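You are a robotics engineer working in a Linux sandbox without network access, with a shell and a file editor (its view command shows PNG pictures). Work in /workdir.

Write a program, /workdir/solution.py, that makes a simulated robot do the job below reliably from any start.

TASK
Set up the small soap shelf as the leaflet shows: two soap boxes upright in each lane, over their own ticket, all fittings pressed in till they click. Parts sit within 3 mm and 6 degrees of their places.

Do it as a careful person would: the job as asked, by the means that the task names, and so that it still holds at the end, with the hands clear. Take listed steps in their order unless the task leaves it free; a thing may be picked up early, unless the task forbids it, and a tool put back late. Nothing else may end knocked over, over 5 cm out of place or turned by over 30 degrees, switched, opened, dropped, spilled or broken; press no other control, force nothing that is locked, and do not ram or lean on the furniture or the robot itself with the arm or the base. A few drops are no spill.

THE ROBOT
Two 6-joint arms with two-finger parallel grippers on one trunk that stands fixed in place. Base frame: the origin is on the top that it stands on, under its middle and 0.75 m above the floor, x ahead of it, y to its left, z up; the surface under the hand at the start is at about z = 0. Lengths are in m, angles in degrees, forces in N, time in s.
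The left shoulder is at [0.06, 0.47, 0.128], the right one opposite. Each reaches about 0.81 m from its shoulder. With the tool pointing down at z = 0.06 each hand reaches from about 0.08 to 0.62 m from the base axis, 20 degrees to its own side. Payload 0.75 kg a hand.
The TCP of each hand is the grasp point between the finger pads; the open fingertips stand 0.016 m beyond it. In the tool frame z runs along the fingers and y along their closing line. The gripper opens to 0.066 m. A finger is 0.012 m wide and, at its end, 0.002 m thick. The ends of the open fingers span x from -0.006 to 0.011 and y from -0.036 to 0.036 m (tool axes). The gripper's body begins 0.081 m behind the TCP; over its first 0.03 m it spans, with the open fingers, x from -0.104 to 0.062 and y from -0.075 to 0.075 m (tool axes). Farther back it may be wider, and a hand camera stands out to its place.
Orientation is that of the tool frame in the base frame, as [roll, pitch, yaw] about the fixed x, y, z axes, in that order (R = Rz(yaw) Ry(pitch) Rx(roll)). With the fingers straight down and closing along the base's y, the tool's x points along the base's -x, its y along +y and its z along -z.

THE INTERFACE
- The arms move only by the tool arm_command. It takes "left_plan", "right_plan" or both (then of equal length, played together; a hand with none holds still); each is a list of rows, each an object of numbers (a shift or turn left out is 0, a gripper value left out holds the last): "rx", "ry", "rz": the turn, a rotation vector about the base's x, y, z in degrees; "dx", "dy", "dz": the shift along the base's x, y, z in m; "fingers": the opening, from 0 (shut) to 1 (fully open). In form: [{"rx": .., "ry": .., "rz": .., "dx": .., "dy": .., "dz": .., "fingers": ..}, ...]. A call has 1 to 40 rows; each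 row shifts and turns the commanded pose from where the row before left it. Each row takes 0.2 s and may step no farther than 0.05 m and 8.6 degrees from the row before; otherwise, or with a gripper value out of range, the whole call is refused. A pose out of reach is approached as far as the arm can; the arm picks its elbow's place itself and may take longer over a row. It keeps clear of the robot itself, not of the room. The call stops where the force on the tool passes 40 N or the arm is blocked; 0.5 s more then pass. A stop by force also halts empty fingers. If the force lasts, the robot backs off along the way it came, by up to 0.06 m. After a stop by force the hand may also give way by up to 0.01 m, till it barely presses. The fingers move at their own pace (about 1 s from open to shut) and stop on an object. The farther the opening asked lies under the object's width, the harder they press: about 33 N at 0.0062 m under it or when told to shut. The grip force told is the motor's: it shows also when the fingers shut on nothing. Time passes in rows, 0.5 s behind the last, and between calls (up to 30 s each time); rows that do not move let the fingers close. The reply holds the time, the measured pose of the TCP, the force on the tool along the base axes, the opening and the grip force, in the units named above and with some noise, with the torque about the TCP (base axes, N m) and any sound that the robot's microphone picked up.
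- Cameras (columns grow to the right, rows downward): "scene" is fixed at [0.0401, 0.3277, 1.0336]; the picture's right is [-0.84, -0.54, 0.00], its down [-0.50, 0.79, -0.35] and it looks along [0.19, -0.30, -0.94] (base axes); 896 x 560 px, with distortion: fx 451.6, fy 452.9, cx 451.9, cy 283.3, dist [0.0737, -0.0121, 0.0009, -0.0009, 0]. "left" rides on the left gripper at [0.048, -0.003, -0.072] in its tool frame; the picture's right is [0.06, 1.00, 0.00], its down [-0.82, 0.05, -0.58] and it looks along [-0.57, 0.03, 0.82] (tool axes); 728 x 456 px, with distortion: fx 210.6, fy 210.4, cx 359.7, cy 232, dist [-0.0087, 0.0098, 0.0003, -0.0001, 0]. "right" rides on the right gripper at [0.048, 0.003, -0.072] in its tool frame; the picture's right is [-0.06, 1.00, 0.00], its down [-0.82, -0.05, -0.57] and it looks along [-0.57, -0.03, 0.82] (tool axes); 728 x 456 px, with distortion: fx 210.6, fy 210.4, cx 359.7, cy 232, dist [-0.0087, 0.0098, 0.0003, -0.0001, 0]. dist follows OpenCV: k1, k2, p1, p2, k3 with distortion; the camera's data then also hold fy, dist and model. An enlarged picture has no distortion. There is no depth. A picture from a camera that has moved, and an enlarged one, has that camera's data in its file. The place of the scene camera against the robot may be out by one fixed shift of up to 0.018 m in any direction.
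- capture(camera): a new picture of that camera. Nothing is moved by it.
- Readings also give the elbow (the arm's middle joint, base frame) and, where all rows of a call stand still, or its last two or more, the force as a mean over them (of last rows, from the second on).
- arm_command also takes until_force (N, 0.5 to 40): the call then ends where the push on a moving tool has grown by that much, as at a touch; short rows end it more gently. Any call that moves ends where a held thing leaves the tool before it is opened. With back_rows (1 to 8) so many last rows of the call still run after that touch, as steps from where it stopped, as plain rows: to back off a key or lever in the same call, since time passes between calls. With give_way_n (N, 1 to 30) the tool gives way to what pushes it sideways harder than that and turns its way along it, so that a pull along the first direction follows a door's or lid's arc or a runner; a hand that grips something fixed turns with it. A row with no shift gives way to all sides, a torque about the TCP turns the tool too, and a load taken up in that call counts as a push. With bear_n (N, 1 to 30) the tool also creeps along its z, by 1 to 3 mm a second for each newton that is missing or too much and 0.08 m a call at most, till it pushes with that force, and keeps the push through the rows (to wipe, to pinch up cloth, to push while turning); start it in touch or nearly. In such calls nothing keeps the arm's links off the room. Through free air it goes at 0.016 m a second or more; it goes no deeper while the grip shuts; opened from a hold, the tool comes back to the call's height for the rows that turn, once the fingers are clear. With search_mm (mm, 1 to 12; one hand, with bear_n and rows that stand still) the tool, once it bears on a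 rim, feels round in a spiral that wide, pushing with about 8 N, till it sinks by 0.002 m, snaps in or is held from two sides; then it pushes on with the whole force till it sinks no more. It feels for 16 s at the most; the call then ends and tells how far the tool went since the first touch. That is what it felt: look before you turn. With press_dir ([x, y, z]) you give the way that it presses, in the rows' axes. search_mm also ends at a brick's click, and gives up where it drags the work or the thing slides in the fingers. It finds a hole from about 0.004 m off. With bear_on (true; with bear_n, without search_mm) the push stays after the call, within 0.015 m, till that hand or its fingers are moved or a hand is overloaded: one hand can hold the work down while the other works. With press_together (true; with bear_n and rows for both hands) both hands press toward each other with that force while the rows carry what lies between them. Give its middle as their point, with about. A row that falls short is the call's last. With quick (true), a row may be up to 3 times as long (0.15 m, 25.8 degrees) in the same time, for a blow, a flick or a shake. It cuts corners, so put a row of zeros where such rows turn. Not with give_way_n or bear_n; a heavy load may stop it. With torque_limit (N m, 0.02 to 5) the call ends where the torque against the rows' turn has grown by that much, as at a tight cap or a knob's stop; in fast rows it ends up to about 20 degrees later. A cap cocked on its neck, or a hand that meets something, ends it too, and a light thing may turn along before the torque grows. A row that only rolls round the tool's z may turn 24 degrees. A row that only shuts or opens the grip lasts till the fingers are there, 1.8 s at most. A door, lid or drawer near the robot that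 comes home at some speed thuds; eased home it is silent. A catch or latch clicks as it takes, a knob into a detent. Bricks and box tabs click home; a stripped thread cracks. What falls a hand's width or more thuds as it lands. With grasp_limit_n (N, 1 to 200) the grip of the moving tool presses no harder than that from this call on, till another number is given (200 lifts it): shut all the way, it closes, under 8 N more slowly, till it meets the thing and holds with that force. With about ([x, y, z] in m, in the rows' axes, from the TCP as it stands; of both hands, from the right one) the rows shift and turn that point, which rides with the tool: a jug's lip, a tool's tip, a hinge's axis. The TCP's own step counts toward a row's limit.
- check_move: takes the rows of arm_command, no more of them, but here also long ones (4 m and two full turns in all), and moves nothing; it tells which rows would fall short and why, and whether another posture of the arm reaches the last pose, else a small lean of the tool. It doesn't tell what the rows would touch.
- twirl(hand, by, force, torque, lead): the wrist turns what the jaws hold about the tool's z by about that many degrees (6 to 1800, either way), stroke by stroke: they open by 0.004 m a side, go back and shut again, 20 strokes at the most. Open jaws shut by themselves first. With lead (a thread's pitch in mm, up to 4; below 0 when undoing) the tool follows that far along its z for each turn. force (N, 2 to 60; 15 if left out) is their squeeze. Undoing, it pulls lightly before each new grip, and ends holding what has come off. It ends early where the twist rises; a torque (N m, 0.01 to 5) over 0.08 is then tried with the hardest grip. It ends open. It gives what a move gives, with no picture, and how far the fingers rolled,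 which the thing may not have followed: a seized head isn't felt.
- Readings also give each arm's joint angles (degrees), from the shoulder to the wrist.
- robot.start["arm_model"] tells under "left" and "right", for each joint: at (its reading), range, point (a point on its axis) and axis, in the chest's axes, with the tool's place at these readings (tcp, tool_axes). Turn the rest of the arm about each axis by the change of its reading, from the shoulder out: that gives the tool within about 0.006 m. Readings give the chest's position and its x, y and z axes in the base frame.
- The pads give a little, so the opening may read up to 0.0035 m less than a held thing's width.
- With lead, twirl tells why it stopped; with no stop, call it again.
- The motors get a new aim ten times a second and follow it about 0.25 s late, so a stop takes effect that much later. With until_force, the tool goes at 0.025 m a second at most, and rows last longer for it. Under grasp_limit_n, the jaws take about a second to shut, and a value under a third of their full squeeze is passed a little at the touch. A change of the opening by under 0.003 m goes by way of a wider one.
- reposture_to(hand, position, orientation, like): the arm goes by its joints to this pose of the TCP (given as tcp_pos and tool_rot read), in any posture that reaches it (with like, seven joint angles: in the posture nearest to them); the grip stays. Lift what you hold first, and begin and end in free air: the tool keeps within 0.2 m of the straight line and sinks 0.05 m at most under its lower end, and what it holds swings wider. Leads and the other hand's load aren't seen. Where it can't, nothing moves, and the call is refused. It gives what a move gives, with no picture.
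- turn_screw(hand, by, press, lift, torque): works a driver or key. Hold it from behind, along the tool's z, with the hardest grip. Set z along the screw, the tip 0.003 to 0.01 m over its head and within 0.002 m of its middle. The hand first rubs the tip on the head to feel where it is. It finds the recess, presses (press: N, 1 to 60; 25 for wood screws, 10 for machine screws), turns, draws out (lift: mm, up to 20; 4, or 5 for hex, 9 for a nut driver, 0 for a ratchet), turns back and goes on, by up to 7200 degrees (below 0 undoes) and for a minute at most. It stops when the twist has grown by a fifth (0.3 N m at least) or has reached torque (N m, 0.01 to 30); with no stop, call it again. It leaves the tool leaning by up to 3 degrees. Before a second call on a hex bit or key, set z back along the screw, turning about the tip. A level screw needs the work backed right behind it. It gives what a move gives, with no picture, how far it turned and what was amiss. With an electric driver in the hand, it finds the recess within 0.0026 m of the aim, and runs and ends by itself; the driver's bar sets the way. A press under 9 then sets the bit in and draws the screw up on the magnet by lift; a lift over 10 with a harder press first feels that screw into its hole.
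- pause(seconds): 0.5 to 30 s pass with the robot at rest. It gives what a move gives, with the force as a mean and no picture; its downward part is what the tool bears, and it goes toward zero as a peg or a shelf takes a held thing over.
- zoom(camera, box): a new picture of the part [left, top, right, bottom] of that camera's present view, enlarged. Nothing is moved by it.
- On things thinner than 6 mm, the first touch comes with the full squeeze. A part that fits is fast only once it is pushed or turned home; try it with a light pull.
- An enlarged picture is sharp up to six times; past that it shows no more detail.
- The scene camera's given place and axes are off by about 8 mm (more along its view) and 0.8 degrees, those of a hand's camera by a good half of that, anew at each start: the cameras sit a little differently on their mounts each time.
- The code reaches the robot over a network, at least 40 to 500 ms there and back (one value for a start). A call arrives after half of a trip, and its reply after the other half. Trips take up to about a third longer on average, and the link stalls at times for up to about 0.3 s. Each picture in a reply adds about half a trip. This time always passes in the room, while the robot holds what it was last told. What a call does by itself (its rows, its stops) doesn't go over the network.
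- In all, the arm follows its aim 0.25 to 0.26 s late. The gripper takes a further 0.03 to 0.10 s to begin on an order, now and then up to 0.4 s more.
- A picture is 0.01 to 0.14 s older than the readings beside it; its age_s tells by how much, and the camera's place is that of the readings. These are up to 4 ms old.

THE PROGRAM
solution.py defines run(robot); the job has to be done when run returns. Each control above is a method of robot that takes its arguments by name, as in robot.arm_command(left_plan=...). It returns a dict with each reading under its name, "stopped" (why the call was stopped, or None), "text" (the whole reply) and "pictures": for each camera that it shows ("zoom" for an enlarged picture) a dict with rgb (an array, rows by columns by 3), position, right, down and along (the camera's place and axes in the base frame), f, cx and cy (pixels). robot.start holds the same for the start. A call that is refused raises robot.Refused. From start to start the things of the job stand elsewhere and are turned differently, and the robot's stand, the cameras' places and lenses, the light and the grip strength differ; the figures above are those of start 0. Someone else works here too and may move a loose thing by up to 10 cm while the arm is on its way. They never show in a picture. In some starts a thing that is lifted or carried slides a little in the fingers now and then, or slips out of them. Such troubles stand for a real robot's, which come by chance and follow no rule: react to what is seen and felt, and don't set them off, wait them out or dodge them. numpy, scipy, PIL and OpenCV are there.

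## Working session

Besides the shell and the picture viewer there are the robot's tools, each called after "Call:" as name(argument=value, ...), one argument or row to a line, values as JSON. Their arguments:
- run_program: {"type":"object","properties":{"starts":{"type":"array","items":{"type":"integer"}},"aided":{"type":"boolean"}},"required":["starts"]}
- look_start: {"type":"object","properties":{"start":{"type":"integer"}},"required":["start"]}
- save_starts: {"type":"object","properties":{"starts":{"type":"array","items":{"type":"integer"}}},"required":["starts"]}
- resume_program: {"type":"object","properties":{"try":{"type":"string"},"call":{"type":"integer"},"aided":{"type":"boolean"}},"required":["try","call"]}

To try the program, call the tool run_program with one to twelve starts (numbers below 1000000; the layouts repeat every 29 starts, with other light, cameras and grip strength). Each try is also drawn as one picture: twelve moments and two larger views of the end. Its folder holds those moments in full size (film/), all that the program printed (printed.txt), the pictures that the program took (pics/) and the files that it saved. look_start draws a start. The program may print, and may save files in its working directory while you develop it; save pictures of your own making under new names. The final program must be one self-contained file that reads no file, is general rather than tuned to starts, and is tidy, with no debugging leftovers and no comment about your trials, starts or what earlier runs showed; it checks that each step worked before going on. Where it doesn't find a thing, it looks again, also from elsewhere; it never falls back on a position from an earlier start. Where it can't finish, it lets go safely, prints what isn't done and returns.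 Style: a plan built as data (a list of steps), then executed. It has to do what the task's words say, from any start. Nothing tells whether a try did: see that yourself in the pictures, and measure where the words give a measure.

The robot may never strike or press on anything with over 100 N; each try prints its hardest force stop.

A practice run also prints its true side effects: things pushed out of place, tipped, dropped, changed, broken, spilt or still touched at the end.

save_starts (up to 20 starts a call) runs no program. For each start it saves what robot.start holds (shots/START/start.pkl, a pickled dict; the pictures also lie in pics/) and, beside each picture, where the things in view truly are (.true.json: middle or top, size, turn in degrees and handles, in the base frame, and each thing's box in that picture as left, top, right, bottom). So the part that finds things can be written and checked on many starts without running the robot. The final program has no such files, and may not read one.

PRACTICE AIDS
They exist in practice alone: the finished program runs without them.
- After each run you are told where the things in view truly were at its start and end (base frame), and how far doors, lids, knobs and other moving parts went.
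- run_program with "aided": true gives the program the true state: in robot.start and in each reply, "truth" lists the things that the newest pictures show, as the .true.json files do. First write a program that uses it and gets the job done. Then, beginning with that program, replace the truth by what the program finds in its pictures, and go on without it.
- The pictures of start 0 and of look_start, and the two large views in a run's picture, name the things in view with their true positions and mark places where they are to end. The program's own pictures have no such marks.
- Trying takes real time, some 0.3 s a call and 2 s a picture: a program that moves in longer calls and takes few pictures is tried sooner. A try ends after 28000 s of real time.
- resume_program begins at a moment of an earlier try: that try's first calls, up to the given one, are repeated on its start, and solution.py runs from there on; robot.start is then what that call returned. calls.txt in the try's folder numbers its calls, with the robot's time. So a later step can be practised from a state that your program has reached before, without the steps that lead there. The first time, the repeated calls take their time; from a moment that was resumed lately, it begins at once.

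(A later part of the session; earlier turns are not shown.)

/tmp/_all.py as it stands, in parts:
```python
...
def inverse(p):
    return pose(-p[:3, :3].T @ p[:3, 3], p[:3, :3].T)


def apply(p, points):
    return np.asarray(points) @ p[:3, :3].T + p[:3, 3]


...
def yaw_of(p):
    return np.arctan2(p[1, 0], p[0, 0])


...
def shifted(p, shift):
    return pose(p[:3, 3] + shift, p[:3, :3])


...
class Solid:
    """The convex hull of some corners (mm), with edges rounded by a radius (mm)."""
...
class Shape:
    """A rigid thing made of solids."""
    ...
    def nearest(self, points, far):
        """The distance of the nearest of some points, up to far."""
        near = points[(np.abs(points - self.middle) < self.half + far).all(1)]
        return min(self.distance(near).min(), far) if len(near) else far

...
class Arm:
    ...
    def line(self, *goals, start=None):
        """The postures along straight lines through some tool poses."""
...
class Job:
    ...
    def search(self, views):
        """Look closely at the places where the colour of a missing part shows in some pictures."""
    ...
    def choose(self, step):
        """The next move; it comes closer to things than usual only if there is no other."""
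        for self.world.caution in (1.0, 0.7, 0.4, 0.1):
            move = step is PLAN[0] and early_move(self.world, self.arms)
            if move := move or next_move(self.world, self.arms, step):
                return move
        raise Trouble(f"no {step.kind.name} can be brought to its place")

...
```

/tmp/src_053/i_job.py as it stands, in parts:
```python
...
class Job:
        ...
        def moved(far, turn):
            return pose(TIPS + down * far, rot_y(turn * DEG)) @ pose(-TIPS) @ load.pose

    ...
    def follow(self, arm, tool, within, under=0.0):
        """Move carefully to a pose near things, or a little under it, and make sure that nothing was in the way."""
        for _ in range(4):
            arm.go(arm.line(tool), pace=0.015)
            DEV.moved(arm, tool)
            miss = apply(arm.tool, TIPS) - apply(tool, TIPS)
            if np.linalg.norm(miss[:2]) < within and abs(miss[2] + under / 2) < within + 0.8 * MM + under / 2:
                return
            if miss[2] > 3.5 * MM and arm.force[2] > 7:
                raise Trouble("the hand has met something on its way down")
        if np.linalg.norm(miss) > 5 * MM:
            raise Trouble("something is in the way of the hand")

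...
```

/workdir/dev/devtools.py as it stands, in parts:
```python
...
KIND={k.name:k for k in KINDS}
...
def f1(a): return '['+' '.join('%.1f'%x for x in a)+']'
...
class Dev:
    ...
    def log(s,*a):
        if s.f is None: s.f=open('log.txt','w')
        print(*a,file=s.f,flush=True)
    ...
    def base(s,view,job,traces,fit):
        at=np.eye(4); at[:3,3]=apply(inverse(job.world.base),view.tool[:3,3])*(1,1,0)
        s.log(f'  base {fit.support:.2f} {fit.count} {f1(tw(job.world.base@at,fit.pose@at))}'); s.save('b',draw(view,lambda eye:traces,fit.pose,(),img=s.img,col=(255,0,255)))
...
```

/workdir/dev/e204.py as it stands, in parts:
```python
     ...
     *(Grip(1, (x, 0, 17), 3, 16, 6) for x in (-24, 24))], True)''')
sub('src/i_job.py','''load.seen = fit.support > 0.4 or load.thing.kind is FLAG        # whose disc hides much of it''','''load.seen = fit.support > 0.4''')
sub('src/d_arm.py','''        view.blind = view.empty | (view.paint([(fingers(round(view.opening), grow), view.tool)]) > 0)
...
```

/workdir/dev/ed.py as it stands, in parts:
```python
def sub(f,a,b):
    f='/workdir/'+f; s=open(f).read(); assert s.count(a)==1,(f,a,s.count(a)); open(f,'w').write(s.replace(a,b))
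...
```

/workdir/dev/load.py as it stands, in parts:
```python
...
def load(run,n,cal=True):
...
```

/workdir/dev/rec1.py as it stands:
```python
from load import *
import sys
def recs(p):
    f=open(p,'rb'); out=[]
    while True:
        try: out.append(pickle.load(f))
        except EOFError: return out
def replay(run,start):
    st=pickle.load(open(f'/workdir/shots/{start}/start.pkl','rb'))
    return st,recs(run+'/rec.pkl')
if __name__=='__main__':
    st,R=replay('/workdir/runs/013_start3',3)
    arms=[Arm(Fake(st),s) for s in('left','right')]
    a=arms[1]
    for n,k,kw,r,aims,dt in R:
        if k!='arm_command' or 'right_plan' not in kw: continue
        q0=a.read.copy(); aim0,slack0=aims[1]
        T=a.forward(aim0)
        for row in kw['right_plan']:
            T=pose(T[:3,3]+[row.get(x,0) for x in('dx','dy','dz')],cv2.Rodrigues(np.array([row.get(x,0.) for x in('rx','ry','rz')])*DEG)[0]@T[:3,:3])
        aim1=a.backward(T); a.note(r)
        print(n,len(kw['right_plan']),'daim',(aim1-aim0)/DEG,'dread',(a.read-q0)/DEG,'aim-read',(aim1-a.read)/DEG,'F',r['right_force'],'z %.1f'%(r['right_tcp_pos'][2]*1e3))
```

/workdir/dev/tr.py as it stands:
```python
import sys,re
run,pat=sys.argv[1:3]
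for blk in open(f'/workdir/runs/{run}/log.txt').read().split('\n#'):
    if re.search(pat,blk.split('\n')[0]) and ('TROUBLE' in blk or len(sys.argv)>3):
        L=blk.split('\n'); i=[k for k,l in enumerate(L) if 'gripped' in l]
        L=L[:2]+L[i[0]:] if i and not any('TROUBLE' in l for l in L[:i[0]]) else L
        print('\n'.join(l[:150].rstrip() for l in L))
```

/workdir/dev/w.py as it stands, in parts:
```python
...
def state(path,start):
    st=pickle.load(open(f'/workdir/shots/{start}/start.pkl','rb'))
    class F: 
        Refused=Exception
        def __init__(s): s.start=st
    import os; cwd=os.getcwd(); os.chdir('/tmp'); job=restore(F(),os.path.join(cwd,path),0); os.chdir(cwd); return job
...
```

View /tmp/sheet.png

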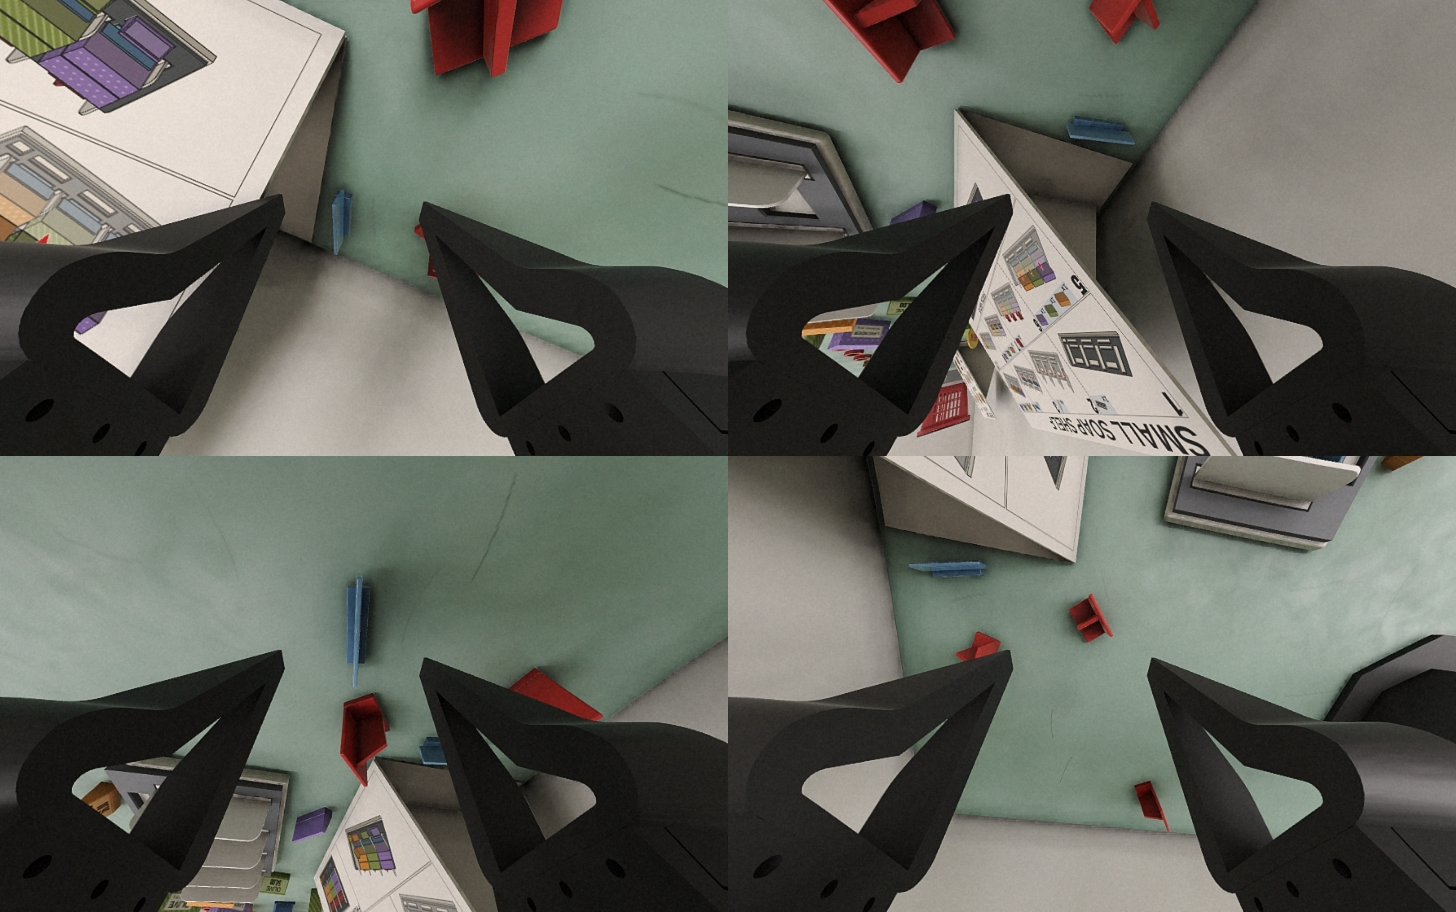

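```bash
cd /workdir/dev; cat > t124.py <<'EOF'
from w import *
for run in sorted(glob.glob('../runs/0[345]*')):
    try: T=open(run+'/log.txt').read()
    except: continue
    B=T.split('\n#')
    for i,b in enumerate(B):
        if 'is not where it was' not in b or i+1>=len(B): continue
        n=int(re.search(r'call (\d+)',b).group(1)); n2=int(re.search(r'call (\d+)',B[i+1]).group(1))
        try: A,Z=(pickle.load(open(f'{run}/state{k}.pkl','rb')) for k in(n,n2))
        except: continue
        new=[t for t in Z['things'] if not any(np.allclose(t[1],s[1]) for s in A['things'])]; old=[t for t in A['things'] if not any(np.allclose(t[1],s[1]) for s in Z['things'])]
        for k,p,_ in new:
            o=[t for t in old if t[0]==k]
            if not o or p[2,2]<.99: continue
            q=o[0][1]; body=(KIND[k].shape,p); room_=Shape([Solid(c/MM) for c in Z['room']],12*MM)
            g=min(gap(body,(KIND[t[0]].shape,t[1]),.1) for t in Z['things'] if t[1] is not p)
            print(run[8:],b.split()[0],k,f1(q[:2,3]/MM),'->',f1(p[:2,3]/MM),'d %.0f yaw %.0f gaps thing %.0f base %.0f room %.0f'%(np.linalg.norm((p-q)[:2,3])/MM,((yaw_of(p)-yaw_of(q))/DEG+90)%180-90,g/MM,gap(body,(BASE,Z['base']),.1)/MM,gap(body,(room_,np.eye(4)),.1)/MM))
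EOF
python3 t124.py
```

```text
030_start12 5 front fence [500.4 517.8] -> [556.9 558.0] d 69 yaw 3 gaps thing 21 base 100 room 65
037_start39 21 orange ticket [470.4 -50.5] -> [469.9 2.3] d 53 yaw 0 gaps thing 51 base 37 room 16
037_start42 5 front fence [486.6 404.2] -> [496.4 454.7] d 51 yaw 3 gaps thing 76 base 100 room 100
037_start48 11 orange box [466.6 -226.5] -> [407.2 -304.2] d 98 yaw 2 gaps thing 48 base 82 room 91
043_start47 7 front fence [323.7 224.4] -> [333.0 299.7] d 76 yaw 0 gaps thing 44 base 79 room 100
043_start63 11 lavender box [180.0 20.0] -> [131.8 83.0] d 79 yaw 1 gaps thing 100 base 100 room 100
043_start64 7 front fence [513.8 520.2] -> [456.7 602.7] d 100 yaw 0 gaps thing 93 base 100 room 22
047_start67 10 olive box [272.6 -250.9] -> [369.0 -245.9] d 96 yaw 0 gaps thing 28 base 100 room 100
047_start71 21 olive ticket [355.4 -356.7] -> [356.9 -257.3] d 99 yaw -9 gaps thing 75 base 59 room 100
049_start21 22 olive ticket [300.0 -340.0] -> [284.0 -348.0] d 18 yaw 3 gaps thing 100 base 100 room 100
049_start22 6 divider [180.0 180.0] -> [179.6 155.9] d 24 yaw 1 gaps thing 29 base 100 room 100
049_start22 10 front fence [370.1 507.5] -> [440.1 486.5] d 73 yaw -2 gaps thing 97 base 100 room 100
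049_start25 9 olive box [251.3 -267.4] -> [188.5 -216.9] d 81 yaw 0 gaps thing 37 base 100 room 100
051_start54 6 front fence [282.6 296.6] -> [357.0 336.6] d 84 yaw 0 gaps thing 66 base 52 room 52
053_start32 7 front fence [488.7 537.8] -> [446.9 506.2] d 52 yaw 0 gaps thing 65 base 100 room 90
053_start37 10 lavender box [138.4 65.0] -> [52.7 112.7] d 98 yaw 0 gaps thing 100 base 100 room 57
```

```bash
cd /workdir/dev; cat > t125.py <<'EOF'
from w import *
from multiprocessing import Pool
def moves():
    o=[]
    for run in sorted(glob.glob('../runs/04[379]_*')+glob.glob('../runs/05[13]_*')):
        for m in re.finditer(r'#(\d+) call (\d+) t=\d+ (the .* on the base) \w+ .*from \[(.*?)\]',open(run+'/log.txt').read()):
            if int(m.group(1))>4: o.append((run,int(m.group(2)),np.array(m.group(4).split(),float)*MM))
    return o
def make(seed,M=[]):
    if not M: M+=moves()
    rng=np.random.default_rng(seed); run,n,at=M[rng.integers(len(M))]
    job=state(f'{run}/state{n}.pkl',int(run.split('start')[1])%29); W=job.world
    thing=min(W.loose,key=lambda t:np.linalg.norm(t.middle-at)); p0=thing.pose; step=[s for s in PLAN if s not in job.done][0]
    if thing.kind is not step.kind: return
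    for _ in range(200):
        a=rng.uniform(0,2*np.pi); thing.pose=shifted(p0,np.r_[np.cos(a),np.sin(a),0]*rng.uniform(.05,.1))
        if min(gap(thing.body,b,.1) for b in W.fixed+[t.body for t in W.things if t is not thing])>12*MM and thing.kind.shape.nearest(apply(inverse(thing.pose),W.clutter),.1)>8*MM: return job,thing,step,f'{seed} {run[8:]} {n}'
def sim(seed):
    r=make(seed)
    if not r: return
    job,thing,step,tag=r; W=job.world; t0=time.time(); notes=[]; at=thing.middle
    later=[s for s in PLAN if s not in job.done]; later=later[:max(i for i,s in enumerate(later) if s.kind is thing.kind)+1]
    if len(later)>3: later=later[:1]
    for step in later:
        for n in range(6):
            try: m=job.choose(step)
            except Trouble: notes.append('FAIL'); break
            if W.caution<1: notes.append(f'c{W.caution}')
            if m.thing.kind is not step.kind: notes.append('room')
            m.thing.pose=W.base@step.seat if m.step else m.way[-1]
            if m.step: m.thing.fitted=True; break
        else: notes.append('LOOP')
        if thing.fitted or 'FAIL' in notes: break
    return f'{tag} {thing.kind.name} {f1(at/MM)} {time.time()-t0:.0f}s '+' '.join(notes)
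if __name__=='__main__':
    with Pool(2) as p:
        for r in p.imap_unordered(sim,range(int(sys.argv[1]),int(sys.argv[2]))):
            if r: print(r,flush=True)
EOF
timeout 560 python3 t125.py 0 2000 > /tmp/t125.txt; wc -l /tmp/t125.txt; grep -v 's $' /tmp/t125.txt
```

```text
376 /tmp/t125.txt
```

```bash
cd /workdir/dev; head -5 /tmp/t125.txt | cat -A | cut -c1-120; grep -c FAIL /tmp/t125.txt; grep -E "FAIL|LOOP|room|c0" /tmp/t125.txt; awk '{print $4,$5}' /tmp/t125.txt | sed 's/ \[.*//' | sort | uniq -c; pgrep -f t125
```

```text
0 053_start32 358 lavender box [173.5 31.6 25.9] 2s $
2 053_start31 488 flag [329.5 -184.5 51.9] 1s $
3 053_start30 445 back stop [334.0 340.3 28.0] 1s $
1 049_start23 344 lavender box [442.0 -209.5 25.9] 6s $
5 051_start53 506 back stop [246.8 390.6 28.0] 3s $
0
     64 back stop
     17 divider
     30 flag
     50 front fence
     61 lavender box
     24 lavender ticket
     51 olive box
     29 olive ticket
     26 orange box
     24 orange ticket
```

```bash
cd /workdir/dev; grep -c "met something" ../runs/04[379]*/log.txt ../runs/05[13]*/log.txt | grep -v ":0"; python3 tr.py ../runs/053_start34 . | cut -c1-150 | head -42
```

```text
../runs/047_start68/log.txt:1
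../runs/049_start20/log.txt:1
../runs/049_start22/log.txt:1
../runs/049_start28/log.txt:9
../runs/051_start55/log.txt:3
../runs/051_start57/log.txt:1
../runs/053_start34/log.txt:1
10 call 243 t=444 the lavender box at -84, -18 mm on the base left final from [180.0 20.0 25.9] tips (0, 0, 30) slant 0/0
  seen 0.98 145 [-2.5 -0.3 -0.4 0.0 -0.2 -0.2]
  gripped 29.4 of 30 F 25.2
  held 0.94 105 [-0.1 0.1 -0.5 0.1 0.1 -0.2] open 29.4
  base 0.81 563 [-0.9 -0.2 -0.4 -0.0 0.0 -0.0]
    at [0.9 1.1 -1.0] [0.1 -0.3 -0.1] F [1.2 1.5 2.2]
    at [1.0 0.6 -1.2] [0.0 0.4 -0.1] F [-3.7 -4.6 -2.2]
    at [-1.1 2.7 3.2] [0.1 -0.1 0.3] F [-1.7 0.3 8.4]
    at [-1.0 2.6 2.7] [0.3 0.1 0.3] F [-4.5 0.5 7.6]
    at [-0.8 2.5 2.2] [0.3 0.1 0.3] F [-2.0 2.1 9.7]
    at [-0.5 1.9 1.9] [0.3 -0.1 0.1] F [-1.4 3.5 9.8]
    at [-2.8 0.9 0.4] [0.1 0.1 -0.1] F [-5.9 1.9 8.5]
    at [-2.7 0.6 -0.7] [-0.0 0.1 -0.1] F [-13.4 -5.3 4.3]
    at [-2.4 0.4 -0.7] [-0.1 0.1 0.0] F [-12.0 -3.6 5.0]
    at [-1.8 0.4 -0.3] [-0.2 0.3 0.1] F [-13.6 -5.1 4.3]
    at [-1.4 4.7 5.6] [0.6 -0.5 0.2] F [-8.0 4.1 18.2]
  TROUBLE at call 265: the hand has met something on its way down; open 29.4 tips [361.4 137.4 65.9]
  held 0.93 88 [20.2 0.1 7.5 -0.2 -35.5 0.1] open 29.4
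  TROUBLE at call 269: the lavender box has slid in the fingers; open 29.4 tips [358.9 131.7 111.8]
  held 0.96 91 [0.5 -0.1 0.2 -0.1 -0.6 0.3] open 29.4
    at [0.4 -0.2 -0.0] [-0.0 -0.1 0.2] F [1.0 0.1 0.9]
    at [0.4 -0.2 0.4] [0.1 0.1 0.2] F [0.7 0.2 1.4]
    at [-0.1 -0.1 -0.7] [0.1 0.0 0.2] F [3.0 1.7 5.6]
    at [-0.1 -0.2 -1.0] [0.3 0.0 0.2] F [5.4 3.7 8.4]
    at [-0.2 -0.3 -1.1] [0.2 0.1 0.2] F [4.1 2.1 12.3]
    at [0.1 -0.5 -1.1] [0.3 0.0 0.2] F [0.6 0.2 0.6] released
13 call 323 t=606 the orange box at 84, -18 mm on the base right final from [507.2 -342.3 25.9] tips (0, 0, 30) slant 0/0
  seen 0.93 140 [1.3 -0.6 -0.3 0.1 0.1 0.8]
  gripped 29.4 of 30 F 25.1
  held 0.96 108 [-0.1 -0.1 -5.9 0.1 0.3 -0.3] open 29.4
  TROUBLE at call 333: the orange box has slid in the fingers; open 29.4 tips [361.9 -32.6 109.0]
  held 0.96 110 [0.1 -0.1 -0.1 -0.2 -0.1 0.1] open 29.4
  base 0.73 458 [0.2 -0.3 -0.5 -0.1 0.1 -0.0]
    at [1.0 1.2 1.2] [0.2 0.0 -0.2] F [-9.0 5.6 0.2]
    at [0.7 0.4 1.1] [0.1 0.1 -0.1] F [-6.4 4.8 -0.8]
    at [-0.2 -0.1 -1.6] [0.3 0.5 -0.0] F [-8.5 5.3 -0.5]
    at [0.6 -0.2 1.3] [0.4 0.7 0.0] F [-8.1 5.0 0.1]
    at [0.8 -0.6 -1.4] [0.3 0.6 0.1] F [-7.3 6.7 -1.9]
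    at [-0.4 -0.5 3.9] [0.4 0.6 0.1] F [4.3 -2.6 -0.1]
    at [0.1 -0.7 1.2] [0.2 0.1 0.1] F [-0.6 1.7 1.5]
    at [0.8 -0.8 0.1] [0.2 -0.2 0.1] F [-0.7 -0.0 4.5]
    at [0.8 -0.8 0.0] [0.2 -0.2 0.1] F [-1.9 1.4 9.7]
```

```bash
cd /workdir/dev; python3 - <<'EOF'
from ed import *
sub('src/i_job.py','''            arm.go(arm.line(tool), pace=0.015)
            DEV.moved(arm, tool)''','''            arm.go(arm.line(tool), pace=0.015)
            DEV.moved(arm, tool, 'f')''')
EOF
```

```text
(no output)
```

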